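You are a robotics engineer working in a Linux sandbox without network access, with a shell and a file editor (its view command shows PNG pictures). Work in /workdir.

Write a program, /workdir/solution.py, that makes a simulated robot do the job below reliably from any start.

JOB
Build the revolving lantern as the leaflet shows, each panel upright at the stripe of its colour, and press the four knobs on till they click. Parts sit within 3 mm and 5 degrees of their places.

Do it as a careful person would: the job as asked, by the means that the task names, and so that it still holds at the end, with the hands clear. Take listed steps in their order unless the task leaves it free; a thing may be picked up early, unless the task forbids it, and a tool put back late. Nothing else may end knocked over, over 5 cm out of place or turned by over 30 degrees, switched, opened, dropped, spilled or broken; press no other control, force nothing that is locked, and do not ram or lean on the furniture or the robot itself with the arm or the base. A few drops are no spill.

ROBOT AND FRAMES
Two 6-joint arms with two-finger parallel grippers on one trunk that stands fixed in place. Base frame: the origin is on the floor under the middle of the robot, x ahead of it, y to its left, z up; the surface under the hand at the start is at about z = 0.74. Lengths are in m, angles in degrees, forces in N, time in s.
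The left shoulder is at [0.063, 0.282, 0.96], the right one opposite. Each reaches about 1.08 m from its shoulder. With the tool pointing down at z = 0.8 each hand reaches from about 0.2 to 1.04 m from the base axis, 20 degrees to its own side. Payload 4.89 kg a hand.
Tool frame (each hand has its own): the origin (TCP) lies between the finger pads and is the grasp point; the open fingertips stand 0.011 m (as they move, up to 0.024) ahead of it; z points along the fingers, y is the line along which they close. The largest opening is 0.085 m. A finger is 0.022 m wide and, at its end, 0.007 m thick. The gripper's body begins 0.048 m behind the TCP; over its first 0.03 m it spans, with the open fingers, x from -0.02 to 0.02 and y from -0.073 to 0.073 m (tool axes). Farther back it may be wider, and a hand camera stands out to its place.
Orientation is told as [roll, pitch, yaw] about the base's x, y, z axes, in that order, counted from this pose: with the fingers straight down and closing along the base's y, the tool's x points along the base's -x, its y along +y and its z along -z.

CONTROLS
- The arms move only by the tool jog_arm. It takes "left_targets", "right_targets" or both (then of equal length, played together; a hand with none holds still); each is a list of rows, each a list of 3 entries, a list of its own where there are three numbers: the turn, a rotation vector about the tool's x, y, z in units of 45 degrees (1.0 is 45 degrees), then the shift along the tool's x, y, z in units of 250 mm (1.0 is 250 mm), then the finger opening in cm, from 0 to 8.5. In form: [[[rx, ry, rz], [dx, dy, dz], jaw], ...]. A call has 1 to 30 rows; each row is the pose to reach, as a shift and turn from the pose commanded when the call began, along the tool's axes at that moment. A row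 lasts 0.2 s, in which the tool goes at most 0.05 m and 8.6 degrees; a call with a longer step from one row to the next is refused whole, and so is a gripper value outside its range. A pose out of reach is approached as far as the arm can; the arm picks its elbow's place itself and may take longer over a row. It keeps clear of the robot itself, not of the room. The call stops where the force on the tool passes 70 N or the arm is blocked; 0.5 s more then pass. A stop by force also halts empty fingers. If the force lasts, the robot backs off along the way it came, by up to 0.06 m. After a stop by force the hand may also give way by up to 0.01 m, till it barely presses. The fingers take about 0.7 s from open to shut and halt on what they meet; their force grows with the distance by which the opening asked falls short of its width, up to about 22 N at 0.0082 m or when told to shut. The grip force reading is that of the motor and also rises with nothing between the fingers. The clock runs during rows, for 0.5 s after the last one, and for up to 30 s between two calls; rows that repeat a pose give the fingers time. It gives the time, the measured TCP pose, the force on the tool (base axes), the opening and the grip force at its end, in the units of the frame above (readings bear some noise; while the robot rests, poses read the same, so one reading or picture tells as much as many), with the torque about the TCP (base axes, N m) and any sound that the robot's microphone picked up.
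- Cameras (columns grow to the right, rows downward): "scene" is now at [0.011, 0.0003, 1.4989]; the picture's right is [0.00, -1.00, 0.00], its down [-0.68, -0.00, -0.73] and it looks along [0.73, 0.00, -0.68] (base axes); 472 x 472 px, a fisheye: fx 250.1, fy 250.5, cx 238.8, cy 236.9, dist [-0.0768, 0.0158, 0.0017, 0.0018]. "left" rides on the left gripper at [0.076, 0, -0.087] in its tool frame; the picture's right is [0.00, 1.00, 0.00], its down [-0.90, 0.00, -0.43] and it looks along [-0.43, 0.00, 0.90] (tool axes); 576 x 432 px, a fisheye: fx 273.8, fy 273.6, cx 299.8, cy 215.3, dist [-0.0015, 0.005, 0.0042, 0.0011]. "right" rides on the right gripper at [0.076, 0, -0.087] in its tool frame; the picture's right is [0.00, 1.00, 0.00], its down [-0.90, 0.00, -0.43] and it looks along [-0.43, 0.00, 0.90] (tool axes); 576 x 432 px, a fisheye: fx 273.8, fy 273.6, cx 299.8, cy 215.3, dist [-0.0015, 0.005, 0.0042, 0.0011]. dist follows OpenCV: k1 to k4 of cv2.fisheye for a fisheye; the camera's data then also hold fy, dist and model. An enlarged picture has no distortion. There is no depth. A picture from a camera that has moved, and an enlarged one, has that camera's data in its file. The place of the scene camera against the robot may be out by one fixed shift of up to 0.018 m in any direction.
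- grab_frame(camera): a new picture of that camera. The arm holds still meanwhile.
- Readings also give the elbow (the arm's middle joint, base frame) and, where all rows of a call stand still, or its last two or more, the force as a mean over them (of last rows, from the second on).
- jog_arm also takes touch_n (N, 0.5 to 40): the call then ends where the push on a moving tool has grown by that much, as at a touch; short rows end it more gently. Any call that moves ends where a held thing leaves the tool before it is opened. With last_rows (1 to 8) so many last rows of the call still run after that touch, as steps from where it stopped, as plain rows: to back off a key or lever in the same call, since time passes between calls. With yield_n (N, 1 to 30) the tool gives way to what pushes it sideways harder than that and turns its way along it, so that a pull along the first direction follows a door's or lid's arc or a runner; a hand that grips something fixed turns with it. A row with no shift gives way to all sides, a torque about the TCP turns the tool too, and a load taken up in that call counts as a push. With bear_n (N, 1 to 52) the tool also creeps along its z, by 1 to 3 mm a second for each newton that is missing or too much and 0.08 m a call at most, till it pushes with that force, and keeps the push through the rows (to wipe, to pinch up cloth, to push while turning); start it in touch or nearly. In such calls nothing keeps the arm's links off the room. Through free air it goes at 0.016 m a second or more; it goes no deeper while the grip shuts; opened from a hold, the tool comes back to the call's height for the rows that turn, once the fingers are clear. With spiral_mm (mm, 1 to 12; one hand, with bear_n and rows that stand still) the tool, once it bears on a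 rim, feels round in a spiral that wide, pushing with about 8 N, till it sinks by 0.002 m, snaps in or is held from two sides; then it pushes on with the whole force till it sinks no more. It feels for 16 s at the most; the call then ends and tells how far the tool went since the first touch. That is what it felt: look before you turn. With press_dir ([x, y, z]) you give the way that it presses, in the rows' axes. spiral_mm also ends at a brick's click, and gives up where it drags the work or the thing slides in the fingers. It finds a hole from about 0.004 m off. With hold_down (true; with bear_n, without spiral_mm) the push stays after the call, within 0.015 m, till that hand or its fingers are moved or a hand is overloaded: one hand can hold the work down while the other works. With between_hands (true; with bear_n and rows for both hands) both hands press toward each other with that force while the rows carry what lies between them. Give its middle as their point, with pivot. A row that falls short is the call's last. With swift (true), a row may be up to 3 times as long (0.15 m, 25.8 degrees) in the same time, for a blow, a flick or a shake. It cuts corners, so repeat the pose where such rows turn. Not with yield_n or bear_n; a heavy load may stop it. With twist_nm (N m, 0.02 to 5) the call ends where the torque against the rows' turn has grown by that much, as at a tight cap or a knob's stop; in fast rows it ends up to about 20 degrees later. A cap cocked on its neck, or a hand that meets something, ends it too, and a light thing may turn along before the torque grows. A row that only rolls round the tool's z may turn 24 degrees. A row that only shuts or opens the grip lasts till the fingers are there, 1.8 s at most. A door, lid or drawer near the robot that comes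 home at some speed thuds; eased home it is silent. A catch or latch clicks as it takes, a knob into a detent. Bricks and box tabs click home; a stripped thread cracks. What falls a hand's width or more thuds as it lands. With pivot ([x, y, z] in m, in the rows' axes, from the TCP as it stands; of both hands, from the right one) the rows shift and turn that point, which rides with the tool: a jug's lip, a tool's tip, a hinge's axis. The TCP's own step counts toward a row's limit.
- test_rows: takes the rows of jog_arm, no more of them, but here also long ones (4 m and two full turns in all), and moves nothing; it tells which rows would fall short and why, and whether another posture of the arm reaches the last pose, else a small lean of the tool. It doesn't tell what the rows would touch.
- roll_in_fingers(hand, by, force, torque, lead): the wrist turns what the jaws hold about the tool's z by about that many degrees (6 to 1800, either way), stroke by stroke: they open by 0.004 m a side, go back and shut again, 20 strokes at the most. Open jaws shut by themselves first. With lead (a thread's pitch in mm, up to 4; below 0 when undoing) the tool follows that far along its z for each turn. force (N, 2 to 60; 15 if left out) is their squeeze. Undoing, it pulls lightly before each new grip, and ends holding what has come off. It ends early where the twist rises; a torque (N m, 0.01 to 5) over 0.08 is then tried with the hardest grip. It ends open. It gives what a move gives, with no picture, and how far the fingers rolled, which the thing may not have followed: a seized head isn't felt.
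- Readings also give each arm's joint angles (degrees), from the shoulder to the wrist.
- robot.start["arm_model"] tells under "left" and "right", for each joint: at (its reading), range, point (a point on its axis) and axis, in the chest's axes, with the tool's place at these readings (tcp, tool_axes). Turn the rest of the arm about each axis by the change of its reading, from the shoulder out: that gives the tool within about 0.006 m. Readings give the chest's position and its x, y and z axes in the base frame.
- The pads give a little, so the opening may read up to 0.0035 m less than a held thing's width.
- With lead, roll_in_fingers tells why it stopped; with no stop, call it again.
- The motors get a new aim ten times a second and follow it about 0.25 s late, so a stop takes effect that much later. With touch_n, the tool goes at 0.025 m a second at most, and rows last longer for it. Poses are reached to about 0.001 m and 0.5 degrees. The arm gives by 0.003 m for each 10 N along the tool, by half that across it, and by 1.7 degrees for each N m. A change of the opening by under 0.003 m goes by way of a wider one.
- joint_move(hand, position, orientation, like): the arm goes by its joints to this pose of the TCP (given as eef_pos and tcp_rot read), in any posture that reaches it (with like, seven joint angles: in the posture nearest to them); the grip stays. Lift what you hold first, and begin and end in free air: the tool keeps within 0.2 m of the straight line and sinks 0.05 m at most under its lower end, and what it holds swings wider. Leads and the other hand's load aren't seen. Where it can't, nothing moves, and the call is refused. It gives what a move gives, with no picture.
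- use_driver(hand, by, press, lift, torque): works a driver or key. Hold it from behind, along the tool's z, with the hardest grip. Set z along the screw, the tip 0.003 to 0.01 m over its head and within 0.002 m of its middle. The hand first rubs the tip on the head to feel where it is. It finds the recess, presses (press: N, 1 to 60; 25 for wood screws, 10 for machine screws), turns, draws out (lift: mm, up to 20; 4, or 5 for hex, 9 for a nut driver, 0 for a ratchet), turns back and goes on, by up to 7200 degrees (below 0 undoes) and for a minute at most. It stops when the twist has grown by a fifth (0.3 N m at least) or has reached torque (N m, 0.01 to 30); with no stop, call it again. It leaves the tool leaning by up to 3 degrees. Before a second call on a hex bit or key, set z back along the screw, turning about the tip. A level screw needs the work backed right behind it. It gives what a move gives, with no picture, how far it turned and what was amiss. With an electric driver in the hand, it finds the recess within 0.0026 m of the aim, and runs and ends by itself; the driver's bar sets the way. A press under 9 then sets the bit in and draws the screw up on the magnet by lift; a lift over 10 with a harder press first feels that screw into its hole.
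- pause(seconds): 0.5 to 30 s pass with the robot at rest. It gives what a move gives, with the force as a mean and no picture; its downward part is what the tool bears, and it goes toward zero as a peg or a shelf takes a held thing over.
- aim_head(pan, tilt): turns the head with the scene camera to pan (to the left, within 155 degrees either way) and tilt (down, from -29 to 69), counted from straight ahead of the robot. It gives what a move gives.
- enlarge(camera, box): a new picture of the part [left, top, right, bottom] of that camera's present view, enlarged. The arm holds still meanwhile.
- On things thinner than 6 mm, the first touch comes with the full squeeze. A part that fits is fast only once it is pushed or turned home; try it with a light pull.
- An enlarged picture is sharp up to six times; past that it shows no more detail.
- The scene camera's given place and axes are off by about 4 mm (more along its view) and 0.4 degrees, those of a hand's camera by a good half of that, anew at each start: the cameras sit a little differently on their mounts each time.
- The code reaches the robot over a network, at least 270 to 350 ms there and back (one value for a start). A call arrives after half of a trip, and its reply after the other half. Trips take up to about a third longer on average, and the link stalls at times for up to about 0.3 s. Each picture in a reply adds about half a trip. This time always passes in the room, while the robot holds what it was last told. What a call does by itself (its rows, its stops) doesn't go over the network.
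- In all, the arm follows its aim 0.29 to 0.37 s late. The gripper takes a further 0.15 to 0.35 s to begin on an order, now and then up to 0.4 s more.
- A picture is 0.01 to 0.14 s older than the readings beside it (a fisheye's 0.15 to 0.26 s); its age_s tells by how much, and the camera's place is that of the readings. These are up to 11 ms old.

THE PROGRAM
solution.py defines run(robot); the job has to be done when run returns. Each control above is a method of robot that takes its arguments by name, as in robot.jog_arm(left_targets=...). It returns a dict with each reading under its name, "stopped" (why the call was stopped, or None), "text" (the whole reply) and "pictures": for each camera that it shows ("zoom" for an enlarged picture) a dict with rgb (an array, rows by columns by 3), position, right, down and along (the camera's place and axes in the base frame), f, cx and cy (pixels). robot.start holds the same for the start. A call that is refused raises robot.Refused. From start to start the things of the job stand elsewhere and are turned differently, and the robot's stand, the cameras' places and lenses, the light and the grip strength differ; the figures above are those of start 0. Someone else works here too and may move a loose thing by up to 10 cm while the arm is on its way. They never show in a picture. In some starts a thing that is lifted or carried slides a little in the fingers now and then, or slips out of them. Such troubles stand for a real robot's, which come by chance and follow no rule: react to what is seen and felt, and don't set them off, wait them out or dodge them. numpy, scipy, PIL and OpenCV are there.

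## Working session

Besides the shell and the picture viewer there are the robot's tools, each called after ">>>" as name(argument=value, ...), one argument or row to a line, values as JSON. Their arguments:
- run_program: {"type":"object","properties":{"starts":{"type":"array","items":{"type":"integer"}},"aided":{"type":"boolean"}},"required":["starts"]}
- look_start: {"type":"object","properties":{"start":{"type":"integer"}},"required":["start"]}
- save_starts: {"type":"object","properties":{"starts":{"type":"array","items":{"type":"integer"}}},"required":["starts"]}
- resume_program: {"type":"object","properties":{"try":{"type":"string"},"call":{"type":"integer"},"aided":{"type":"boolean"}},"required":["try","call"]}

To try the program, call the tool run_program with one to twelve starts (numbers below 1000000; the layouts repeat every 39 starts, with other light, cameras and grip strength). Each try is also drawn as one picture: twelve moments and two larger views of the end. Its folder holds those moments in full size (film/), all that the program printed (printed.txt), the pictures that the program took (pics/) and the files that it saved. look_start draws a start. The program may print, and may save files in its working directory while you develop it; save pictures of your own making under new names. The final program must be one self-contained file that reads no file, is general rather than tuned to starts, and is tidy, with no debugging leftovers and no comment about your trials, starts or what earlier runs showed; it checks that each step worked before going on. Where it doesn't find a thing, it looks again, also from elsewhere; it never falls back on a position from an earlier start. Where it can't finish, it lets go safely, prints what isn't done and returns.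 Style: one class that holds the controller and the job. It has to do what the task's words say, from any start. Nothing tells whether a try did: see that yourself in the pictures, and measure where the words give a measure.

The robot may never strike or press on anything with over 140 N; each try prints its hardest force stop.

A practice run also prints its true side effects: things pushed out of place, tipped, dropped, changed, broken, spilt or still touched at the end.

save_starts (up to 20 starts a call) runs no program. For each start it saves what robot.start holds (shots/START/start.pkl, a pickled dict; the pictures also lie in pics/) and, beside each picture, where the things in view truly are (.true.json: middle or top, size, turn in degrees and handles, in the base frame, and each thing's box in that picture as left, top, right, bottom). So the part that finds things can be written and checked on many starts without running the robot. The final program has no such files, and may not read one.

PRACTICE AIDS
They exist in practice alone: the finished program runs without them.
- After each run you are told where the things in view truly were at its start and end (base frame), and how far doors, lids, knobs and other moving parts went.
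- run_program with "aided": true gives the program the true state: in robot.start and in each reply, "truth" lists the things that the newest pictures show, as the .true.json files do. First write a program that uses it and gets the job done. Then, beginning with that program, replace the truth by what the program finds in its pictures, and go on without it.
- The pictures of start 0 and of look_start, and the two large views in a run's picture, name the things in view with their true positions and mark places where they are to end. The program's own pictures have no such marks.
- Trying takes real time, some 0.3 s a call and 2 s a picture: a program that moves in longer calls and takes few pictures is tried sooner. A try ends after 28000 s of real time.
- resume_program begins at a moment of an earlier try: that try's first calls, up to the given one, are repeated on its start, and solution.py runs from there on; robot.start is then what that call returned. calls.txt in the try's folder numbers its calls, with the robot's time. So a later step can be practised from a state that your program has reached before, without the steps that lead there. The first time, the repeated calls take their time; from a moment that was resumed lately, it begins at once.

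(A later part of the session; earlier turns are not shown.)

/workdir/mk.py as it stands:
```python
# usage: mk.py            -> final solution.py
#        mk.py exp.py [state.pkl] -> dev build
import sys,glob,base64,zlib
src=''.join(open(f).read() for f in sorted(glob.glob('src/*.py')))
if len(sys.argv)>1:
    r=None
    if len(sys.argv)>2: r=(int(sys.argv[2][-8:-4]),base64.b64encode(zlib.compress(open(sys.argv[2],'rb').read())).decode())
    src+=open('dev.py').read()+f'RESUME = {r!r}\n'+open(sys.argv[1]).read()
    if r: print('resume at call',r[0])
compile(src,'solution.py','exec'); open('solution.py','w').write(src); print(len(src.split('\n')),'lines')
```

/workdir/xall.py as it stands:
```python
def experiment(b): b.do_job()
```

>>> run_program(
  starts=[1,4],
)

```text
start 1: the program ran to its end; ended at 745 s after 301 calls; force stops 0; side effects: none; picture: runs/045_start1/film.png
truly, at the start (base frame, m): stub candle middle [0.795, -0.474, 0.759], turned 83.0 degrees; picture drum middle [1.009, 0.168, 0.784], turned -21.0 degrees; grooved post middle [0.774, -0.168, 0.836], turned -111.0 degrees; grooved post middle [0.756, -0.216, 0.836], turned -111.0 degrees; grooved post middle [0.737, -0.265, 0.836], turned -111.0 degrees; grooved post middle [0.719, -0.313, 0.836], turned -111.0 degrees; red blossom panel middle [0.752, 0.199, 0.813], turned -75.0 degrees; yellow butterfly panel middle [0.67, 0.177, 0.813], turned -75.0 degrees; green lotus panel middle [0.792, 0.21, 0.813], turned -75.0 degrees; blue moon panel middle [0.711, 0.188, 0.813], turned -75.0 degrees; top frame middle [0.939, -0.325, 0.744], turned 38.0 degrees; corner knob middle [0.748, 0.408, 0.752], turned 154.0 degrees; corner knob middle [0.879, 0.288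, 0.752], turned -159.0 degrees; corner knob middle [0.822, 0.358, 0.752], turned 112.0 degrees; panel block middle [0.735, 0.195, 0.753], turned -75.0 degrees
truly, at the end (base frame, m): stub candle middle [0.795, -0.474, 0.759], turned 83.0 degrees; picture drum middle [1.009, 0.168, 0.784], turned -21.0 degrees; grooved post middle [0.815, 0.042, 0.835], turned 178.0 degrees; grooved post middle [0.81, -0.088, 0.835], turned 88.0 degrees; grooved post middle [0.686, 0.048, 0.835], turned -93.0 degrees; grooved post middle [0.68, -0.082, 0.835], turned -3.0 degrees; red blossom panel middle [0.752, 0.199, 0.813], turned -75.0 degrees; yellow butterfly panel middle [0.67, 0.177, 0.813], turned -75.0 degrees; green lotus panel middle [0.792, 0.21, 0.813], turned -75.0 degrees; blue moon panel middle [0.711, 0.188, 0.813], turned -75.0 degrees; top frame middle [0.939, -0.325, 0.744], turned 38.0 degrees; corner knob middle [0.748, 0.408, 0.752], turned 154.0 degrees; corner knob middle [0.812, 0.514, 0.752], turned 61.0 degrees; corner knob middle [0.879, 0.288, 0.752], turned -159.0 degrees; corner knob middle [0.822, 0.358, 0.752], turned 112.0 degrees
Setback: post 3 does not go into its place.
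Setback: post 1 does not go into its place.

start 4: the program ran to its end; ended at 792 s after 322 calls; force stops 0; side effects: none; picture: runs/045_start4/film.png
truly, at the start (base frame, m): stub candle middle [0.712, -0.232, 0.759], turned -120.0 degrees; picture drum middle [0.691, 0.273, 0.784], turned -135.0 degrees; grooved post middle [0.775, -0.149, 0.836], turned -88.0 degrees; grooved post middle [0.777, -0.201, 0.836], turned -88.0 degrees; grooved post middle [0.778, -0.253, 0.836], turned -88.0 degrees; grooved post middle [0.78, -0.305, 0.836], turned -88.0 degrees; red blossom panel middle [0.892, 0.223, 0.813], turned -90.0 degrees; yellow butterfly panel middle [0.808, 0.224, 0.813], turned -90.0 degrees; green lotus panel middle [0.934, 0.223, 0.813], turned -90.0 degrees; blue moon panel middle [0.85, 0.223, 0.813], turned -90.0 degrees; top frame middle [0.953, -0.219, 0.744], turned 61.0 degrees; corner knob middle [0.637, 0.388, 0.752], turned -155.0 degrees; corner knob middle [0.727, 0.398, 0.752], turned -138.0 degrees; corner knob middle [0.89, 0.41, 0.752], turned -162.0 degrees; corner knob middle [0.84, 0.376, 0.752], turned -14.0 degrees; post block middle [0.778, -0.227, 0.755], turned -88.0 degrees
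truly, at the end (base frame, m): stub candle middle [0.712, -0.232, 0.759], turned -120.0 degrees; picture drum middle [0.691, 0.273, 0.784], turned -135.0 degrees; grooved post middle [0.832, 0.095, 0.835], turned -180.0 degrees; grooved post middle [0.702, 0.095, 0.835], turned -90.0 degrees; grooved post middle [0.702, -0.035, 0.835], turned 0.0 degrees; grooved post middle [0.832, -0.034, 0.835], turned 90.0 degrees; red blossom panel middle [0.845, 0.224, 0.813], turned -91.0 degrees; yellow butterfly panel middle [0.761, 0.224, 0.813], turned -91.0 degrees; green lotus panel middle [0.887, 0.223, 0.813], turned -91.0 degrees; blue moon panel middle [0.803, 0.224, 0.813], turned -91.0 degrees; top frame middle [0.953, -0.219, 0.744], turned 61.0 degrees; corner knob middle [0.637, 0.388, 0.752], turned -155.0 degrees; corner knob middle [0.727, 0.398, 0.752], turned -138.0 degrees; corner knob middle [0.89, 0.41, 0.752], turned -162.0 degrees; corner knob middle [0.84, 0.376, 0.752], turned -14.0 degrees
Setback: post 3 does not go into its place.
Setback: post 2 does not go into its place.
```

```bash
cd /workdir; python sm.py 045_start1 045_start4 | cut -c1-400; python mk.py xall.py; mkdir -p bak/s4; cp src/* bak/s4/; df -h . | tail -1
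```

```text
#### 045_start1
 SV[]
rack@68:
floor@68: r-30 c0.0
green-blue p@85: r-10 c0.0 !!PIN 0.04 T3 !!post 3 does not go into its place. SV[]
green-blue p@133: r-10 c0.0 T3 V(0.2,0.0,0.1)
yellow-green@162: r0 c0.0 T3 V(-0.0,-0.2,0.0)
blue-red pos@191: r0 c0.0 !!PIN 0.045 T3 !!post 1 does not go into its place. SV[]
blue-red pos@238: r0 c0.0 T3 V(-0.1,0.4,0.1)
red-yellow p@269: r0 c0.0 T3 V(0.2,0.1,0.2)
#### 045_start4
 SV[]
rack@68: l0 c0.0 [rack m0.95 4,0,0,0,0,-0]
floor@85: l-30 c0.0
green-blue p@102: r-18 c0.0 !!PIN 0.04 T3 !!post 3 does not go into its place. SV[]
green-blue p@150: r-18 c0.0 T2.5 T3 V(-0.5,0.6,0.2)
yellow-green@181: r-10 c0.0 T3 V(-0.5,-0.2,0.1)
blue-red pos@212: r0 c0.0 !!PIN 0.045 T3 !!post 2 does not go into its place. SV[]
blue-red pos@258: r0 c0.0 T2.5 T3 V(0.1,-0.1,0.0)
red-yellow p@289: r0 c0.0 T3 V(0.0,-0.6,0.2)
2026 lines
/dev/vda        252G  2.5G   79G   3% /
```

>>> run_program(
  starts=[44,52,53,55,56,57,78,80,85,90],
)

```text
start 44: the program ran to its end; ended at 1401 s after 615 calls; force stops 0; side effects: none; picture: runs/046_start44/film.png
truly, at the start (base frame, m): stub candle middle [0.901, -0.436, 0.759], turned 57.0 degrees; picture drum middle [1.039, 0.358, 0.784], turned -104.0 degrees; grooved post middle [0.749, -0.194, 0.836], turned -70.0 degrees; grooved post middle [0.766, -0.243, 0.836], turned -70.0 degrees; grooved post middle [0.784, -0.292, 0.836], turned -70.0 degrees; grooved post middle [0.802, -0.341, 0.836], turned -70.0 degrees; red blossom panel middle [0.801, 0.189, 0.813], turned -101.0 degrees; yellow butterfly panel middle [0.719, 0.205, 0.813], turned -101.0 degrees; green lotus panel middle [0.842, 0.18, 0.813], turned -101.0 degrees; blue moon panel middle [0.76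, 0.197, 0.813], turned -101.0 degrees; top frame middle [1.018, -0.305, 0.744], turned -173.0 degrees; corner knob middle [0.651, 0.369, 0.752], turned 154.0 degrees; corner knob middle [0.712, 0.384, 0.752], turned -135.0 degrees; corner knob middle [0.753, 0.329, 0.752], turned 19.0 degrees; post block middle [0.775, -0.267, 0.755], turned -70.0 degrees
truly, at the end (base frame, m): stub candle middle [0.821, -0.043, 0.769], turned 58.0 degrees; picture drum middle [0.822, -0.02, 0.846], turned -143.0 degrees; grooved post middle [0.887, 0.045, 0.835], turned -180.0 degrees; grooved post middle [0.757, 0.044, 0.835], turned -90.0 degrees; grooved post middle [0.757, -0.085, 0.835], turned -1.0 degrees; grooved post middle [0.887, -0.086, 0.835], turned 90.0 degrees; red blossom panel middle [0.756, -0.021, 0.835], turned 90.0 degrees; yellow butterfly panel middle [0.821, -0.086, 0.835], turned 180.0 degrees; green lotus panel middle [0.886, -0.021, 0.835], turned 90.0 degrees; blue moon panel middle [0.821, 0.044, 0.835], turned -179.0 degrees; top frame middle [0.823, -0.02, 0.906], turned -180.0 degrees; corner knob middle [0.757, -0.085, 0.923], turned 134.0 degrees; corner knob middle [0.757, 0.044, 0.923], turned -155.0 degrees; corner knob middle [0.887, 0.045, 0.923], turned 0.0 degrees
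The lantern is built.

start 52: the program ran to its end; ended at 1508 s after 651 calls; force stops 0; side effects: none; picture: runs/046_start52/film.png
truly, at the start (base frame, m): stub candle middle [0.858, -0.312, 0.759], turned -39.0 degrees; picture drum middle [1.041, 0.418, 0.784], turned 70.0 degrees; grooved post middle [0.761, -0.174, 0.836], turned -99.0 degrees; grooved post middle [0.753, -0.226, 0.836], turned -99.0 degrees; grooved post middle [0.745, -0.277, 0.836], turned -99.0 degrees; grooved post middle [0.737, -0.328, 0.836], turned -99.0 degrees; red blossom panel middle [0.795, 0.259, 0.813], turned -77.0 degrees; yellow butterfly panel middle [0.713, 0.24, 0.813], turned -77.0 degrees; green lotus panel middle [0.836, 0.269, 0.813], turned -77.0 degrees; blue moon panel middle [0.754, 0.249, 0.813], turned -77.0 degrees; top frame middle [0.96, -0.194, 0.744], turned 90.0 degrees; corner knob middle [0.68, 0.405, 0.752], turned 96.0 degrees; corner knob middle [0.832, 0.441, 0.752], turned -88.0 degrees; corner knob middle [0.928, 0.378, 0.752], turned -117.0 degrees; corner knob middle [0.745, 0.475, 0.752], turned -13.0 degrees; panel block middle [0.778, 0.255, 0.753], turned -77.0 degrees
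truly, at the end (base frame, m): stub candle middle [0.872, 0.007, 0.769], turned -92.0 degrees; picture drum middle [0.872, 0.03, 0.846], turned 32.0 degrees; grooved post middle [0.937, 0.095, 0.835], turned -180.0 degrees; grooved post middle [0.807, 0.094, 0.835], turned -89.0 degrees; grooved post middle [0.807, -0.035, 0.835], turned 0.0 degrees; grooved post middle [0.937, -0.035, 0.835], turned 90.0 degrees; red blossom panel middle [0.806, 0.03, 0.835], turned -90.0 degrees; yellow butterfly panel middle [0.872, -0.036, 0.835], turned 0.0 degrees; green lotus panel middle [0.937, 0.03, 0.835], turned -90.0 degrees; blue moon panel middle [0.872, 0.095, 0.835], turned 1.0 degrees; top frame middle [0.873, 0.03, 0.906], turned -180.0 degrees; corner knob middle [0.807, 0.094, 0.923], turned 54.0 degrees; corner knob middle [0.807, -0.035, 0.923], turned -128.0 degrees; corner knob middle [0.937, 0.095, 0.923], turned -137.0 degrees; corner knob middle [0.937, -0.035, 0.923], turned -52.0 degrees
Setback: the fingers missed candle.
The lantern is built.

start 53: the program ran to its end; ended at 1853 s after 826 calls; force stops 0; side effects: none; picture: runs/046_start53/film.png
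truly, at the start (base frame, m): stub candle middle [0.779, -0.483, 0.759], turned -18.0 degrees; picture drum middle [0.754, 0.479, 0.784], turned -48.0 degrees; grooved post middle [0.697, -0.215, 0.836], turned -107.0 degrees; grooved post middle [0.682, -0.265, 0.836], turned -107.0 degrees; grooved post middle [0.667, -0.315, 0.836], turned -107.0 degrees; grooved post middle [0.652, -0.364, 0.836], turned -107.0 degrees; red blossom panel middle [0.876, 0.153, 0.813], turned -75.0 degrees; yellow butterfly panel middle [0.795, 0.132, 0.813], turned -75.0 degrees; green lotus panel middle [0.917, 0.164, 0.813], turned -75.0 degrees; blue moon panel middle [0.836, 0.142, 0.813], turned -75.0 degrees; top frame middle [0.925, -0.299, 0.744], turned 12.0 degrees; corner knob middle [0.704, 0.119, 0.752], turned 164.0 degrees; corner knob middle [0.701, 0.312, 0.752], turned 151.0 degrees; corner knob middle [0.628, 0.171, 0.752], turned 30.0 degrees; corner knob middle [0.877, 0.319, 0.752], turned 21.0 degrees; post block middle [0.675, -0.29, 0.755], turned -107.0 degrees
truly, at the end (base frame, m): stub candle middle [0.821, -0.094, 0.769], turned -58.0 degrees; picture drum middle [0.821, -0.071, 0.846], turned -89.0 degrees; grooved post middle [0.886, -0.006, 0.835], turned 180.0 degrees; grooved post middle [0.886, -0.136, 0.835], turned 90.0 degrees; grooved post middle [0.756, -0.006, 0.835], turned -90.0 degrees; grooved post middle [0.756, -0.136, 0.835], turned 0.0 degrees; red blossom panel middle [0.755, -0.071, 0.835], turned -90.0 degrees; yellow butterfly panel middle [0.82, -0.136, 0.835], turned -1.0 degrees; green lotus panel middle [0.885, -0.071, 0.835], turned -90.0 degrees; blue moon panel middle [0.821, -0.006, 0.835], turned 1.0 degrees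; top frame middle [0.822, -0.071, 0.906], turned 0.0 degrees; corner knob middle [0.886, -0.136, 0.923], turned 143.0 degrees; corner knob middle [0.756, -0.136, 0.923], turned 121.0 degrees; corner knob middle [0.756, -0.006, 0.923], turned 24.0 degrees; corner knob middle [0.886, -0.006, 0.923], turned 0.0 degrees
Setback: knob 0 does not go into its place.
Setback: something is in the way of knob 0.
Setback: knob 2 slipped out of the fingers.
The lantern is built.

start 55: the program ran to its end; ended at 1107 s after 440 calls; force stops 0; side effects: lantern post3 on the floor; picture: runs/046_start55/film.png
truly, at the start (base frame, m): stub candle middle [0.717, -0.106, 0.759], turned -13.0 degrees; picture drum middle [1.006, 0.258, 0.784], turned -142.0 degrees; grooved post middle [0.844, -0.209, 0.836], turned -98.0 degrees; grooved post middle [0.836, -0.26, 0.836], turned -98.0 degrees; grooved post middle [0.828, -0.312, 0.836], turned -98.0 degrees; grooved post middle [0.821, -0.363, 0.836], turned -98.0 degrees; red blossom panel middle [0.832, 0.192, 0.813], turned -77.0 degrees; yellow butterfly panel middle [0.75, 0.173, 0.813], turned -77.0 degrees; green lotus panel middle [0.873, 0.202, 0.813], turned -77.0 degrees; blue moon panel middle [0.791, 0.183, 0.813], turned -77.0 degrees; top frame middle [1.009, -0.225, 0.744], turned -87.0 degrees; corner knob middle [0.752, 0.355, 0.752], turned -106.0 degrees; corner knob middle [0.924, 0.44, 0.752], turned 159.0 degrees; corner knob middle [0.834, 0.341, 0.752], turned -177.0 degrees; corner knob middle [0.978, 0.404, 0.752], turned -144.0 degrees; post block middle [0.832, -0.286, 0.755], turned -98.0 degrees
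truly, at the end (base frame, m): stub candle middle [0.87, -0.051, 0.769], turned -96.0 degrees; picture drum middle [0.873, -0.029, 0.846], turned 174.0 degrees; grooved post middle [0.944, 0.03, 0.835], turned 175.0 degrees; grooved post middle [0.815, 0.042, 0.835], turned -94.0 degrees; grooved post middle [0.063, -0.308, 0.009], turned -100.0 degrees; grooved post middle [0.932, -0.1, 0.835], turned 85.0 degrees; red blossom panel middle [0.832, 0.192, 0.813], turned -77.0 degrees; yellow butterfly panel middle [0.75, 0.173, 0.813], turned -77.0 degrees; green lotus panel middle [0.873, 0.202, 0.813], turned -77.0 degrees; blue moon panel middle [0.791, 0.183, 0.813], turned -77.0 degrees; top frame middle [1.009, -0.225, 0.744], turned -87.0 degrees; corner knob middle [0.752, 0.355, 0.752], turned -106.0 degrees; corner knob middle [0.924, 0.44, 0.752], turned 159.0 degrees; corner knob middle [0.834, 0.341, 0.752], turned -177.0 degrees; corner knob middle [0.978, 0.404, 0.752], turned -144.0 degrees
Setback: post 1 slipped out of the fingers.
Setback: post 1 is not where it was.
Setback: post 1 is not in sight.
Setback: post 1 is not in sight.
Setback: post 1 is not in sight.
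Giving up: the step 'mount' failed again and again.
Not built in: red-yellow post, blue panel, green panel, yellow panel, red panel, frame, yellow-green knob, green-blue knob, red-yellow knob, blue-red knob.

start 56: the program ran to its end; ended at 1400 s after 601 calls; force stops 0; side effects: none; picture: runs/046_start56/film.png
truly, at the start (base frame, m): stub candle middle [0.974, -0.377, 0.759], turned -170.0 degrees; picture drum middle [0.761, 0.531, 0.784], turned -92.0 degrees; grooved post middle [0.674, -0.174, 0.836], turned -98.0 degrees; grooved post middle [0.666, -0.226, 0.836], turned -98.0 degrees; grooved post middle [0.658, -0.277, 0.836], turned -98.0 degrees; grooved post middle [0.651, -0.329, 0.836], turned -98.0 degrees; red blossom panel middle [0.87, 0.253, 0.813], turned -79.0 degrees; yellow butterfly panel middle [0.787, 0.237, 0.813], turned -79.0 degrees; green lotus panel middle [0.911, 0.261, 0.813], turned -79.0 degrees; blue moon panel middle [0.828, 0.245, 0.813], turned -79.0 degrees; top frame middle [0.914, -0.19, 0.744], turned 178.0 degrees; corner knob middle [0.709, 0.322, 0.752], turned -89.0 degrees; corner knob middle [0.645, 0.396, 0.752], turned -56.0 degrees; corner knob middle [0.865, 0.414, 0.752], turned -64.0 degrees; corner knob middle [0.646, 0.349, 0.752], turned -11.0 degrees; panel block middle [0.852, 0.25, 0.753], turned -79.0 degrees
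truly, at the end (base frame, m): stub candle middle [0.82, 0.009, 0.769], turned -89.0 degrees; picture drum middle [0.82, 0.032, 0.846], turned -129.0 degrees; grooved post middle [0.883, 0.099, 0.835], turned -178.0 degrees; grooved post middle [0.887, -0.032, 0.835], turned 92.0 degrees; grooved post middle [0.753, 0.095, 0.835], turned -88.0 degrees; grooved post middle [0.757, -0.035, 0.835], turned 2.0 degrees; red blossom panel middle [0.754, 0.03, 0.835], turned -88.0 degrees; yellow butterfly panel middle [0.821, -0.033, 0.835], turned 1.0 degrees; green lotus panel middle [0.885, 0.034, 0.835], turned -88.0 degrees; blue moon panel middle [0.817, 0.096, 0.835], turned 2.0 degrees; top frame middle [0.821, 0.031, 0.906], turned -178.0 degrees; corner knob middle [0.887, -0.031, 0.923], turned -108.0 degrees; corner knob middle [0.757, -0.035, 0.923], turned -116.0 degrees; corner knob middle [0.883, 0.099, 0.923], turned -82.0 degrees; corner knob middle [0.753, 0.095, 0.923], turned -30.0 degrees
The lantern is built.

start 57: the program ran to its end; ended at 1492 s after 677 calls; force stops 0; side effects: none; picture: runs/046_start57/film.png
truly, at the start (base frame, m): stub candle middle [0.868, -0.484, 0.759], turned 153.0 degrees; picture drum middle [0.98, 0.424, 0.784], turned 37.0 degrees; grooved post middle [0.686, -0.171, 0.836], turned -79.0 degrees; grooved post middle [0.697, -0.222, 0.836], turned -79.0 degrees; grooved post middle [0.707, -0.273, 0.836], turned -79.0 degrees; grooved post middle [0.717, -0.324, 0.836], turned -79.0 degrees; red blossom panel middle [0.912, 0.24, 0.813], turned -84.0 degrees; yellow butterfly panel middle [0.829, 0.231, 0.813], turned -84.0 degrees; green lotus panel middle [0.954, 0.245,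 0.813], turned -84.0 degrees; blue moon panel middle [0.87, 0.235, 0.813], turned -84.0 degrees; top frame middle [0.924, -0.295, 0.744], turned -30.0 degrees; corner knob middle [0.75, 0.283, 0.752], turned -9.0 degrees; corner knob middle [0.665, 0.312, 0.752], turned 58.0 degrees; corner knob middle [0.848, 0.358, 0.752], turned -59.0 degrees; corner knob middle [0.783, 0.367, 0.752], turned 17.0 degrees; post block middle [0.702, -0.248, 0.755], turned -79.0 degrees
truly, at the end (base frame, m): stub candle middle [0.823, 0.008, 0.769], turned 114.0 degrees; picture drum middle [0.823, 0.03, 0.846], turned 22.0 degrees; grooved post middle [0.887, 0.097, 0.835], turned -179.0 degrees; grooved post middle [0.757, 0.094, 0.835], turned -88.0 degrees; grooved post middle [0.759, -0.035, 0.835], turned 0.0 degrees; grooved post middle [0.889, -0.033, 0.835], turned 91.0 degrees; red blossom panel middle [0.758, 0.029, 0.835], turned -89.0 degrees; yellow butterfly panel middle [0.824, -0.035, 0.835], turned 1.0 degrees; green lotus panel middle [0.887, 0.033, 0.835], turned -89.0 degrees; blue moon panel middle [0.821, 0.095, 0.835], turned 2.0 degrees; top frame middle [0.823, 0.031, 0.906], turned 1.0 degrees; corner knob middle [0.757, 0.094, 0.923], turned -30.0 degrees; corner knob middle [0.889, -0.034, 0.923], turned 41.0 degrees; corner knob middle [0.887, 0.097, 0.923], turned -78.0 degrees; corner knob middle [0.759, -0.035, 0.923], turned -1.0 degrees
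The lantern is built.

start 78: the program ran to its end; ended at 1506 s after 636 calls; force stops 0; side effects: none; picture: runs/046_start78/film.png
truly, at the start (base frame, m): stub candle middle [0.705, -0.151, 0.759], turned 117.0 degrees; picture drum middle [1.027, 0.469, 0.784], turned 104.0 degrees; grooved post middle [0.799, -0.258, 0.836], turned -105.0 degrees; grooved post middle [0.785, -0.308, 0.836], turned -105.0 degrees; grooved post middle [0.771, -0.358, 0.836], turned -105.0 degrees; grooved post middle [0.757, -0.408, 0.836], turned -105.0 degrees; red blossom panel middle [0.808, 0.167, 0.813], turned -90.0 degrees; yellow butterfly panel middle [0.724, 0.166, 0.813], turned -90.0 degrees; green lotus panel middle [0.85, 0.167, 0.813], turned -90.0 degrees; blue moon panel middle [0.766, 0.167, 0.813], turned -90.0 degrees; top frame middle [0.969, -0.231, 0.744], turned -84.0 degrees; corner knob middle [0.632, 0.235, 0.752], turned 111.0 degrees; corner knob middle [0.683, 0.429, 0.752], turned -81.0 degrees; corner knob middle [0.914, 0.31, 0.752], turned 56.0 degrees; corner knob middle [0.712, 0.293, 0.752], turned 76.0 degrees; panel block middle [0.791, 0.167, 0.753], turned -90.0 degrees
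truly, at the end (base frame, m): stub candle middle [0.822, -0.035, 0.769], turned 36.0 degrees; picture drum middle [0.822, -0.012, 0.846], turned 62.0 degrees; grooved post middle [0.889, 0.052, 0.835], turned 179.0 degrees; grooved post middle [0.759, 0.054, 0.835], turned -91.0 degrees; grooved post middle [0.756, -0.076, 0.835], turned -1.0 degrees; grooved post middle [0.886, -0.079, 0.835], turned 89.0 degrees; red blossom panel middle [0.757, -0.01, 0.835], turned -91.0 degrees; yellow butterfly panel middle [0.821, -0.078, 0.835], turned -2.0 degrees; green lotus panel middle [0.887, -0.012, 0.835], turned -91.0 degrees; blue moon panel middle [0.823, 0.053, 0.835], turned -1.0 degrees; top frame middle [0.824, -0.011, 0.906], turned -1.0 degrees; corner knob middle [0.756, -0.076, 0.923], turned 88.0 degrees; corner knob middle [0.759, 0.054, 0.923], turned -122.0 degrees; corner knob middle [0.889, 0.052, 0.923], turned 27.0 degrees; corner knob middle [0.886, -0.079, 0.923], turned 52.0 degrees
Setback: the fingers missed knob 2.
The lantern is built.

start 80: the program ran to its end; ended at 1594 s after 687 calls; force stops 0; side effects: none; picture: runs/046_start80/film.png
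truly, at the start (base frame, m): stub candle middle [0.814, -0.276, 0.759], turned -75.0 degrees; picture drum middle [0.913, 0.378, 0.784], turned 153.0 degrees; grooved post middle [0.722, -0.24, 0.836], turned -94.0 degrees; grooved post middle [0.718, -0.292, 0.836], turned -94.0 degrees; grooved post middle [0.715, -0.344, 0.836], turned -94.0 degrees; grooved post middle [0.711, -0.396, 0.836], turned -94.0 degrees; red blossom panel middle [0.944, 0.095, 0.813], turned -101.0 degrees; yellow butterfly panel middle [0.862, 0.11, 0.813], turned -101.0 degrees; green lotus panel middle [0.986, 0.087, 0.813], turned -101.0 degrees; blue moon panel middle [0.903, 0.103, 0.813], turned -101.0 degrees; top frame middle [0.756, -0.593, 0.744], turned -177.0 degrees; corner knob middle [0.741, 0.201, 0.752], turned 96.0 degrees; corner knob middle [0.829, 0.395, 0.752], turned -4.0 degrees; corner knob middle [0.866, 0.225, 0.752], turned -93.0 degrees; corner knob middle [0.81, 0.298, 0.752], turned 173.0 degrees; panel block middle [0.927, 0.098, 0.753], turned -101.0 degrees
truly, at the end (base frame, m): stub candle middle [0.875, -0.131, 0.769], turned -177.0 degrees; picture drum middle [0.875, -0.108, 0.846], turned 132.0 degrees; grooved post middle [0.941, -0.043, 0.835], turned 180.0 degrees; grooved post middle [0.81, -0.043, 0.835], turned -90.0 degrees; grooved post middle [0.81, -0.173, 0.835], turned 0.0 degrees; red blossom panel middle [0.81, -0.109, 0.835], turned -90.0 degrees; yellow butterfly panel middle [0.875, -0.173, 0.835], turned 180.0 degrees; green lotus panel middle [0.94, -0.108, 0.835], turned -90.0 degrees; blue moon panel middle [0.876, -0.043, 0.835], turned 1.0 degrees; top frame middle [0.877, -0.109, 0.906], turned 180.0 degrees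; corner knob middle [0.941, -0.043, 0.923], turned 77.0 degrees; corner knob middle [0.81, -0.173, 0.923], turned -45.0 degrees; corner knob middle [0.81, -0.043, 0.923], turned -131.0 degrees; corner knob middle [0.94, -0.174, 0.923], turned 133.0 degrees
The lantern is built.

start 85: the program ran to its end; ended at 1426 s after 609 calls; force stops 0; side effects: none; picture: runs/046_start85/film.png
truly, at the start (base frame, m): stub candle middle [0.683, -0.377, 0.759], turned -29.0 degrees; picture drum middle [0.957, 0.284, 0.784], turned 125.0 degrees; grooved post middle [0.793, -0.273, 0.836], turned -77.0 degrees; grooved post middle [0.804, -0.324, 0.836], turned -77.0 degrees; grooved post middle [0.816, -0.374, 0.836], turned -77.0 degrees; grooved post middle [0.827, -0.425, 0.836], turned -77.0 degrees; red blossom panel middle [0.808, 0.084, 0.813], turned -86.0 degrees; yellow butterfly panel middle [0.724, 0.077, 0.813], turned -86.0 degrees; green lotus panel middle [0.85, 0.087, 0.813], turned -86.0 degrees; blue moon panel middle [0.766, 0.08, 0.813], turned -86.0 degrees; top frame middle [0.783, -0.634, 0.744], turned -1.0 degrees; corner knob middle [0.737, 0.194, 0.752], turned 106.0 degrees; corner knob middle [0.777, 0.326, 0.752], turned -73.0 degrees; corner knob middle [0.846, 0.225, 0.752], turned 81.0 degrees; corner knob middle [0.693, 0.288, 0.752], turned -111.0 degrees; panel block middle [0.79, 0.082, 0.753], turned -86.0 degrees
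truly, at the end (base frame, m): stub candle middle [0.821, -0.146, 0.769], turned -91.0 degrees; picture drum middle [0.822, -0.124, 0.846], turned 103.0 degrees; grooved post middle [0.891, -0.062, 0.835], turned 177.0 degrees; grooved post middle [0.761, -0.056, 0.835], turned -93.0 degrees; grooved post middle [0.754, -0.185, 0.835], turned -3.0 degrees; grooved post middle [0.884, -0.192, 0.835], turned 87.0 degrees; red blossom panel middle [0.757, -0.12, 0.835], turned -93.0 degrees; yellow butterfly panel middle [0.818, -0.188, 0.835], turned 177.0 degrees; green lotus panel middle [0.887, -0.127, 0.835], turned -93.0 degrees; blue moon panel middle [0.826, -0.059, 0.835], turned -2.0 degrees; top frame middle [0.824, -0.124, 0.906], turned -3.0 degrees; corner knob middle [0.884, -0.192, 0.923], turned 64.0 degrees; corner knob middle [0.754, -0.185, 0.923], turned -34.0 degrees; corner knob middle [0.761, -0.056, 0.923], turned 57.0 degrees; corner knob middle [0.891, -0.062, 0.923], turned -134.0 degrees
The lantern is built.

start 90: the program ran to its end; ended at 1398 s after 613 calls; force stops 0; side effects: none; picture: runs/046_start90/film.png
truly, at the start (base frame, m): stub candle middle [0.824, -0.338, 0.759], turned -102.0 degrees; picture drum middle [0.952, 0.475, 0.784], turned 133.0 degrees; grooved post middle [0.697, -0.125, 0.836], turned -69.0 degrees; grooved post middle [0.715, -0.174, 0.836], turned -69.0 degrees; grooved post middle [0.734, -0.222, 0.836], turned -69.0 degrees; grooved post middle [0.752, -0.271, 0.836], turned -69.0 degrees; red blossom panel middle [0.784, 0.27, 0.813], turned -94.0 degrees; yellow butterfly panel middle [0.701, 0.276, 0.813], turned -94.0 degrees; green lotus panel middle [0.826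, 0.267, 0.813], turned -94.0 degrees; blue moon panel middle [0.742, 0.273, 0.813], turned -94.0 degrees; top frame middle [0.899, -0.132, 0.744], turned -95.0 degrees; corner knob middle [0.629, 0.446, 0.752], turned -144.0 degrees; corner knob middle [0.671, 0.494, 0.752], turned -156.0 degrees; corner knob middle [0.926, 0.327, 0.752], turned -72.0 degrees; corner knob middle [0.775, 0.475, 0.752], turned -12.0 degrees; panel block middle [0.767, 0.271, 0.753], turned -94.0 degrees
truly, at the end (base frame, m): stub candle middle [0.82, 0.057, 0.769], turned -160.0 degrees; picture drum middle [0.82, 0.08, 0.846], turned 95.0 degrees; grooved post middle [0.883, 0.147, 0.835], turned -178.0 degrees; grooved post middle [0.753, 0.143, 0.835], turned -88.0 degrees; grooved post middle [0.757, 0.013, 0.835], turned 1.0 degrees; grooved post middle [0.887, 0.016, 0.835], turned 92.0 degrees; red blossom panel middle [0.754, 0.078, 0.835], turned 91.0 degrees; yellow butterfly panel middle [0.822, 0.015, 0.835], turned -179.0 degrees; green lotus panel middle [0.885, 0.082, 0.835], turned 92.0 degrees; blue moon panel middle [0.818, 0.145, 0.835], turned -178.0 degrees; top frame middle [0.82, 0.081, 0.906], turned -88.0 degrees; corner knob middle [0.757, 0.013, 0.923], turned 178.0 degrees; corner knob middle [0.887, 0.016, 0.923], turned -176.0 degrees; corner knob middle [0.884, 0.147, 0.923], turned -89.0 degrees; corner knob middle [0.753, 0.143, 0.923], turned -49.0 degrees
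The lantern is built.
```

```bash
cd /workdir; python sm.py 046_start55 046_start53 | cut -c1-500; grep -n "slipped" -B28 runs/046_start55/log.txt | cut -c1-260
```

```text
#### 046_start55
 SV[]
rack@68:
floor@68: r0 c0.0 T2.5 T3 r-30 c0.0 [floor m0.92 1,0,0,0,0,-5]
candle@112:
candle@112: r10 c0.0 T3 V(-0.4,-0.6,0.6)
drum@159: l-18 c0.0 [drum m0.83 -2,0,3,0,-0,-0] T3 V(-0.3,0.5,0.0)
green-blue p@193: r-10 c0.0 T3 V(-0.9,0.5,0.3)
yellow-green@224: r0 c0.0 T3 V(0.1,0.2,0.3)
blue-red pos@255: r0 c0.0 T3 V(-0.1,-0.2,0.3)
red-yellow p@285: r0 c0.0 T?STOP <thud, thud> <thud> !!post 1 slipped out of the fingers. SV[]
red-yellow p@320: r0 c0.0 [post 1 m0.18 -3,2,-0,0,-0,0] !!post 1 is not where it was. SV['post 1']
red-yellow p@344:
post 1@344:
post 1@344: !!post 1 is not in sight. SV['post 1']
red-yellow p@372:
post 1@372:
post 1@372: !!post 1 is not in sight. SV['post 1']
red-yellow p@406:
post 1@406:
post 1@406: !!post 1 is not in sight. !!Giving up: the step 'mount' failed again and again.
floor@419: l-18 c0.0 [floor m0.85 1,-8,-0,0,0,-0] !!Not built in: red-yellow post, blue panel, green panel, yellow panel, red panel, frame, yellow-green knob, green-blue knob, red-yellow knob, blue-red knob.
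#### 046_start53
 SV[]
rack@67:
floor@67: l-30 c0.0
candle@85: r10 c0.0 T3 V(-0.2,-0.5,0.3)
drum@118: l0 c0.0 T3 V(-0.8,-0.3,0.0)
green-blue p@152: r0 c0.0 T2.5 T3 T4.5 V(-0.8,-0.1,0.3)
yellow-green@184: r0 c0.0 T2.5 T3 T4.5 V(-0.2,-0.2,0.2)
blue-red pos@214: r0 c0.0 T2.5 T3 V(0.1,-0.3,0.1)
red-yellow p@245: r0 c0.0 T2.5 T3 T4.5 V(0.1,-0.1,0.1)
rack@276:
blue panel@276: l0 c0.0 V(1.0,-1.9,0.0)
rack@313:
green panel@313: l-10 c0.0 T3 V(0.1,-0.1,0.0)
rack@351:
yellow panel@351: l-10 c0.0 T3 [panel 0 m1.00 -0,0,-4,0,-0,-0] V(-0.5,0.4,0.0)
rack@387:
red panel@387: l-10 c0.0 [panel 2 m0.99 -1,0,5,0,3,0] T3 V(0.3,0.5,0.0)
frame@424: r0 c0.0 T3 V(-0.2,0.4,0.4)
yellow-green@455: r0 c0.0 T3 <snap> V(-0.2,-0.2,0.6)
green-blue k@486: l-10 c0.0 T3 <snap> V(0.0,0.6,0.5)
red-yellow k@516: l0 c0.0 [knob 0 m0.42 -0,-0,-3,0,-0,0] [knob 0 m0.38 -2,0,-1,-0,0,-0] T2.5 T3 !!knob 0 does not go into its place. SV[]
red-yellow k@565:
knob 0@565: l50 c0.0 [knob 0 m0.92 -0,-0,-1,-4,7,0] T5 !!something is in the way of knob 0. SV[]
red-yellow k@610:
knob 0@610: l80 c0.0 [knob 0 m0.92 -0,-0,-0,-4,1,-0] T2.5 T3 l50 c0.0 T2.5 T3 l0 c0.0 T3 <snap> V(0.1,0.0,0.6)
blue-red kno@732: l0 c0.0 T?STOP !!knob 2 slipped out of the fingers. SV[]
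blue-red kno@761:
knob 2@761: l0 c0.0 T3 <snap> V(0.0,0.3,0.5)
floor@805: r-18 c0.0 !!The lantern is built.
419-   j281 t663.4 r n4  p[0.6895, 0.0495, 0.9634] r[0.4, -0.1, 84.4] F[-1.5, -0.2, 0.5] T[0.02, 0.02, 0.0] g0.0262  
420-   j282 t665.5 r n1  p[0.6896, 0.0495, 0.9633] r[0.4, -0.1, 84.4] F[0.8, -0.9, -0.5] T[0.04, 0.01, 0.0] g0.0852  
421-  fit floor @284 m0.96 d[-0.85, 0.18, 0.0, 0.0, 0.0, 0.06] at[ 0.7478 -0.0209  0.7391] 0.5s
422-  fit floor @284 m0.99 d[1.02, -0.08, 0.0, 0.0, 0.0, 0.0] at[ 0.7489 -0.0211  0.7391] 0.1s
423-  fit floor @285 m1.00 d[-0.19, 0.02, 0.0, 0.0, 0.0, 0.0] at[ 0.7476 -0.0209  0.7391] 0.1s
424-  fit post 2 @284 m0.89 d[0.13, -0.17, 0.31, 0.25, -0.18, -0.49] at[0.689  0.05   0.7494] 0.3s
425- VERIFY post 2 True [-0.15, -0.17, 0.3, 0.08, 0.02, -0.61]
426-== MOUNT red-yellow post call 285 t666.9
427- plan ['post 1'] ('post 1', 'right', array([90.,  0.,  0.]), array([0.    , 0.    , 0.1402]), 0, np.float64(0.0)) 0.1s
428-  route right 1 legs 0.0s
429-   j286 t674.5 r n23  p[0.8284, -0.3106, 0.9665] r[-0.4, -0.4, -9.0] F[0.4, -0.2, 0.0] T[0.01, -0.04, 0.0] g0.0852  
430-  fit post block @288 m0.96 d[0.57, -0.12, -0.0, 0.0, 0.0, -0.07] at[ 0.8329 -0.2861  0.7391] 0.1s
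431-  fit post 1 @288 m0.95 d[0.29, 0.27, -0.0, 0.02, 0.09, 0.73] at[ 0.829  -0.3121  0.7501] 0.1s
432-   j289 t678.6 r n1  p[0.8284, -0.3105, 0.9665] r[-0.4, -0.4, -9.0] F[0.1, -0.2, 1.2] T[0.02, -0.02, -0.02] g0.0325  
433-   j290 t680.1 r n3  p[0.8287, -0.3116, 0.9516] r[-0.4, -0.5, -8.5] F[-0.7, -0.1, -0.9] T[0.0, -0.01, 0.01] g0.0325  
434-   j291 t684.0 r n15 {'touch_n': 5} p[0.8286, -0.3115, 0.8942] r[-0.4, -0.4, -8.5] F[-0.1, -0.5, 0.5] T[0.0, -0.02, -0.02] g0.0325  
435-   j292 t685.7 r n4 {'touch_n': 3} p[0.8285, -0.3118, 0.8915] r[-0.4, -0.5, -8.5] F[0.6, 0.1, 0.3] T[-0.02, 0.0, -0.02] g0.0325  
436-   j293 t687.4 r n1  p[0.8285, -0.3118, 0.8916] r[-0.4, -0.5, -8.5] F[0.0, 0.5, -0.8] T[0.05, 0.02, 0.03] g0.0183  
437-   j294 t692.1 r n19 {'touch_n': 15} p[0.8286, -0.3115, 0.9644] r[-0.4, -0.5, -8.5] F[-0.2, -0.4, -0.1] T[0.01, 0.02, 0.02] g0.0183  
438-  route right 3 legs 0.1s
439-   j295 t694.7 r n8  p[0.8283, -0.3106, 1.1025] r[-0.4, -0.4, -8.5] F[-0.3, 0.6, -0.1] T[-0.02, 0.02, 0.02] g0.0183  
440-   j296 t699.2 r n23  p[0.6993, -0.1134, 1.1019] r[-0.3, 0.2, 71.3] F[0.4, -0.3, -0.1] T[-0.02, -0.02, -0.01] g0.0001 {'heard': 'thud, thud'} STOP stopped in row 19 (right hand): the held thing left the tool; the commanded pose is now the measured one
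441-   NOTE ['heard: thud, thud']
442-   j297 t700.7 r n1  p[0.6993, -0.1136, 1.1022] r[-0.4, 0.2, 71.3] F[-0.3, -0.4, 0.5] T[0.0, -0.03, 0.01] g0.0263 {'heard': 'thud'} 
443-   NOTE ['heard: thud']
444-   j298 t703.4 r n9 {'touch_n': 8} p[0.699, -0.1135, 1.1367] r[-0.4, 0.2, 71.3] F[-0.1, -0.3, 0.2] T[-0.02, 0.0, -0.02] g0.0263  
445-   j299 t705.1 r n4  p[0.6989, -0.1126, 1.177] r[-0.4, 0.2, 71.3] F[0.1, 0.3, 0.0] T[-0.01, -0.03, 0.0] g0.0263  
446-   j300 t707.0 r n1  p[0.6989, -0.113, 1.1768] r[-0.4, 0.2, 71.3] F[0.5, -0.1, 0.0] T[0.02, -0.01, -0.02] g0.0851  
447:PRINT Setback: post 1 slipped out of the fingers.
```

View /workdir/runs/046_start55/film.png

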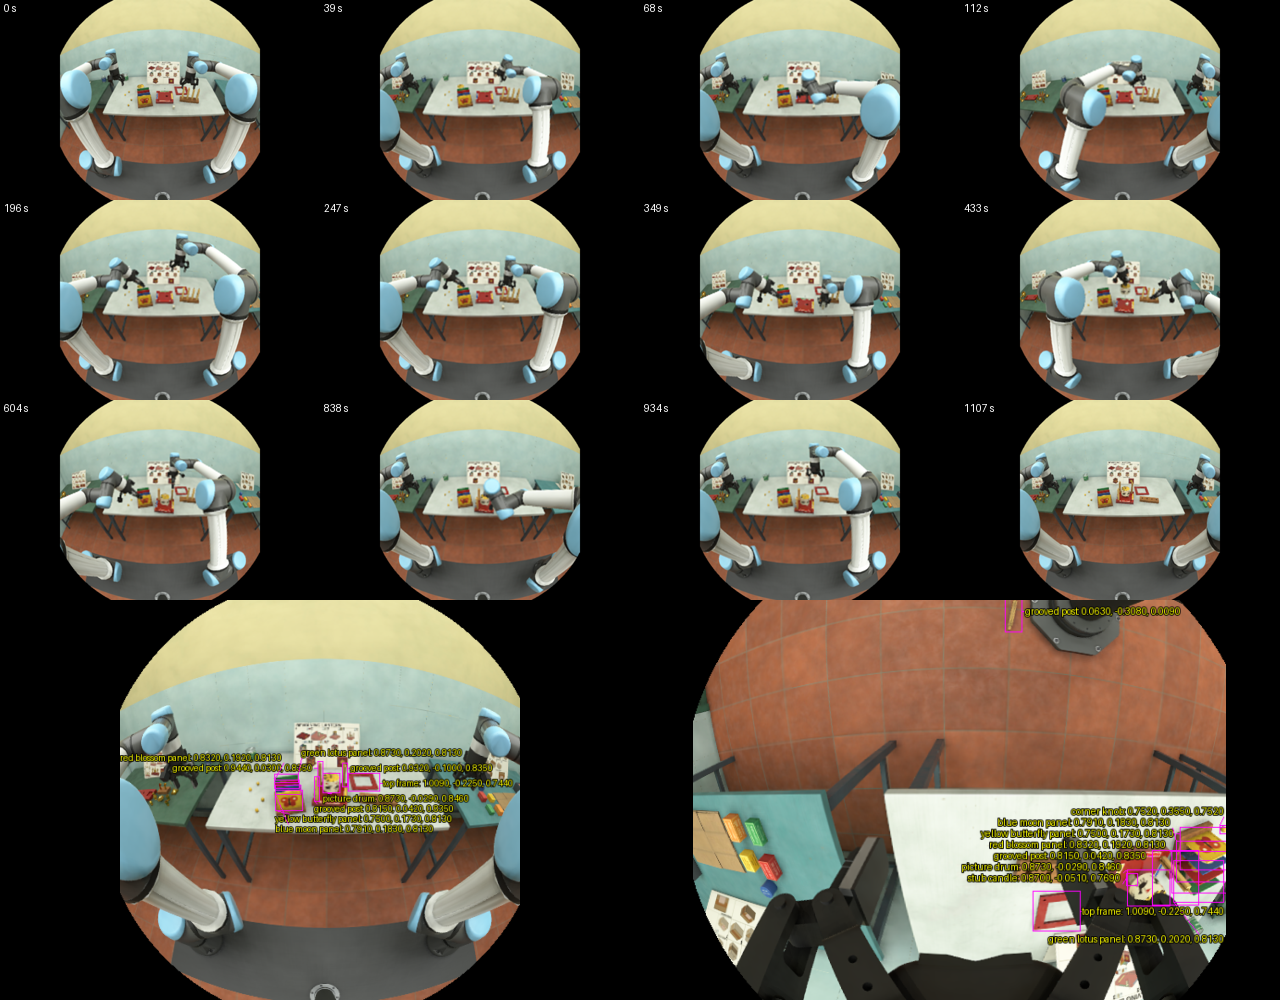

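```bash
cd /workdir; cat t44.py; python t44.py 2>&1 | cut -c1-220 | tail -70
```

```text
import glob,re
for f in sorted(glob.glob('runs/*/log.txt')):
    L=[l for l in open(f).read().split('\n')]
    for i,l in enumerate(L):
        if l.startswith('PRINT Setback') and 'slipped' in l:
            js=[x for x in L[max(0,i-14):i] if x.startswith('   j')]
            g=[(re.search(r' g([\d.]+)',x)[1], re.search(r'p\[.*?, .*?, (.*?)\]',x)[1], 'S' if 'STOP' in x else '', 'thud' if 'thud' in x else '', re.search(r' n(\d+)',x)[1],re.search(r' t([\d.]+)',x)[1]) for x in js[-6:-2]]
            print(f[5:-8],l[15:-29],' | '.join(f"{a[:6]} z{b[:5]} n{e} {c}{d}" for a,b,c,d,e,t in g), round(float(g[1][5])-float(g[0][5]),1))
022_start13 panel  0.0177 z0.933 n3  | 0.0177 z0.877 n15  | 0.0177 z0.874 n4  | 0.004 z0.874 n1  3.9
022_start3 fram 0.0486 z0.822 n3  | 0.0486 z0.771 n15  | 0.0486 z0.768 n3  | 0.028 z0.768 n1  4.0
022_start5 panel  0.0183 z0.947 n1  | 0.0183 z0.932 n3  | 0.0183 z0.876 n15  | 0.0183 z0.873 n3  1.6
030_start14 candl 0.0276 z0.821 n3  | 0.0 z0.821 n1  | 0.0319 z0.821 n1  | 0.0319 z0.855 n9  1.9
030_start14 post  0.0224 z0.947 n3  | 0.0001 z0.947 n1  | 0.0258 z0.947 n1  | 0.0258 z0.981 n9  1.8
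030_start14 panel  0.0079 z0.904 n3  | 0.0003 z0.904 n1  | 0.0121 z0.904 n1  | 0.0121 z0.939 n9  1.6
030_start14 panel  0.0082 z0.915 n3  | 0.0001 z0.915 n1  | 0.0119 z0.915 n1  | 0.0119 z0.949 n9  1.7
030_start14 panel  0.0081 z0.926 n3  | 0.0003 z0.926 n1  | 0.012 z0.926 n1  | 0.012 z0.961 n9  1.7
030_start14 panel  0.0078 z0.924 n3  | 0.0001 z0.924 n1  | 0.0121 z0.924 n1  | 0.0121 z0.959 n9  1.4
030_start14 knob  0.0228 z0.825 n3  | 0.0 z0.825 n1  | 0.0268 z0.825 n1  | 0.0268 z0.860 n9  1.7
030_start14 knob  0.0232 z0.827 n3  | 0.0002 z0.827 n1  | 0.0268 z0.827 n1  | 0.0268 z0.863 n9  1.7
030_start14 knob  0.0231 z0.826 n3  | 0.0001 z0.826 n1  | 0.027 z0.826 n1  | 0.027 z0.861 n9  1.6
030_start14 knob  0.0231 z0.821 n3  | 0.0001 z0.821 n1  | 0.0266 z0.821 n1  | 0.0266 z0.856 n9  1.6
030_start16 candl 0.0286 z0.830 n3  | 0.0 z0.830 n1  | 0.0321 z0.830 n1  | 0.0321 z0.864 n9  1.8
030_start16 post  0.0219 z0.940 n3  | 0.0001 z0.945 n1  | 0.026 z0.945 n1  | 0.026 z0.974 n9  1.6
030_start16 panel  0.0083 z0.934 n3  | 0.0 z0.934 n1  | 0.0121 z0.934 n1  | 0.0121 z0.969 n9  1.6
030_start16 panel  0.0079 z0.913 n3  | 0.0001 z0.913 n1  | 0.0121 z0.913 n1  | 0.0121 z0.947 n9  1.6
030_start16 panel  0.0081 z0.931 n3  | 0.0002 z0.931 n1  | 0.0121 z0.931 n1  | 0.0121 z0.965 n9  1.6
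030_start16 panel  0.0078 z0.932 n3  | 0.0 z0.932 n1  | 0.012 z0.932 n1  | 0.012 z0.967 n9  1.5
030_start16 knob  0.0227 z0.819 n3  | 0.0001 z0.819 n1  | 0.0267 z0.819 n1  | 0.0267 z0.853 n9  1.7
030_start18 candl 0.0286 z0.841 n3  | 0.0 z0.841 n1  | 0.0322 z0.841 n1  | 0.0322 z0.876 n9  1.8
030_start18 post  0.022 z0.959 n3  | 0.0 z0.959 n1  | 0.0259 z0.959 n1  | 0.0259 z0.994 n9  1.6
030_start18 panel  0.0083 z0.929 n3  | 0.0 z0.929 n1  | 0.012 z0.929 n1  | 0.012 z0.965 n9  1.4
030_start18 panel  0.0083 z0.922 n3  | 0.0001 z0.922 n1  | 0.0122 z0.922 n1  | 0.0122 z0.955 n9  1.3
030_start18 panel  0.0079 z0.932 n3  | 0.0 z0.932 n1  | 0.0118 z0.932 n1  | 0.0118 z0.966 n9  1.7
030_start18 panel  0.0081 z0.920 n3  | 0.0 z0.920 n1  | 0.0121 z0.920 n1  | 0.0121 z0.955 n9  1.6
030_start18 knob  0.0227 z0.800 n3  | 0.0 z0.800 n1  | 0.0268 z0.800 n1  | 0.0268 z0.834 n9  1.6
030_start18 knob  0.0237 z0.811 n3  | 0.0 z0.811 n1  | 0.0268 z0.811 n1  | 0.0268 z0.846 n9  1.6
030_start18 knob  0.0236 z0.821 n3  | 0.0 z0.821 n1  | 0.0271 z0.821 n1  | 0.0271 z0.855 n9  1.8
030_start18 knob  0.0229 z0.800 n3  | 0.0 z0.800 n1  | 0.0268 z0.800 n1  | 0.0268 z0.835 n9  1.7
030_start5 candl 0.0285 z0.846 n3  | 0.0001 z0.846 n1  | 0.0318 z0.846 n1  | 0.0318 z0.880 n9  1.7
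030_start5 post  0.0221 z0.960 n3  | 0.0 z0.960 n1  | 0.026 z0.960 n1  | 0.026 z0.994 n9  1.6
030_start5 panel  0.0082 z0.925 n3  | 0.0 z0.925 n1  | 0.0118 z0.925 n1  | 0.0118 z0.960 n9  1.5
030_start5 panel  0.008 z0.909 n3  | 0.0002 z0.909 n1  | 0.0118 z0.909 n1  | 0.0118 z0.944 n9  1.6
030_start5 panel  0.0079 z0.937 n3  | 0.0 z0.937 n1  | 0.012 z0.937 n1  | 0.012 z0.972 n9  1.4
030_start5 panel  0.0077 z0.934 n3  | 0.0 z0.934 n1  | 0.012 z0.934 n1  | 0.012 z0.968 n9  1.5
030_start5 knob  0.023 z0.829 n3  | 0.0 z0.829 n1  | 0.0266 z0.829 n1  | 0.0266 z0.863 n9  1.7
034_start17 panel  0.0042 z0.875 n1  | 0.0003 z0.945 n18  | 0.0119 z0.945 n1  | 0.0119 z0.981 n9  4.5
037_start20 fram 0.0282 z0.765 n1  | 0.0 z0.827 n19 S | 0.0361 z0.828 n1  | 0.0361 z0.862 n9  4.5
038_start20 panel  0.0039 z0.896 n1  | 0.0 z0.930 n20 S | 0.0122 z0.930 n1  | 0.0122 z0.965 n9  3.0
041_start8 post  0.0178 z1.102 n9  | 0.0001 z1.103 n19 Sthud | 0.0262 z1.103 n1  | 0.0262 z1.137 n9  2.7
042_start1 knob  0.0186 z0.838 n19  | 0.0 z0.846 n19 S | 0.0267 z0.846 n1  | 0.0267 z0.881 n9  4.5
043_start61 panel  0.0041 z0.872 n1  | 0.0001 z0.919 n19 S | 0.012 z0.919 n1  | 0.012 z0.954 n9  3.7
043_start67 fram 0.0282 z0.763 n1  | 0.0002 z0.794 n18 S | 0.0362 z0.794 n1  | 0.0362 z0.83 n9  2.8
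044_start50 post  0.0179 z0.893 n1  | 0.0056 z0.965 n18  | 0.0262 z0.965 n1 thud | 0.0262 z0.998 n9 thud 4.6
044_start84 knob  0.0191 z0.768 n1  | 0.0003 z0.816 n18 S | 0.0269 z0.817 n1  | 0.0269 z0.852 n9  3.6
046_start53 knob  0.0186 z0.840 n19  | 0.0 z0.971 n8 S | 0.0269 z0.971 n1  | 0.0269 z1.006 n9  2.3
046_start55 post  0.0183 z1.102 n8  | 0.0001 z1.101 n23 Sthud | 0.0263 z1.102 n1 thud | 0.0263 z1.136 n9  4.5
```

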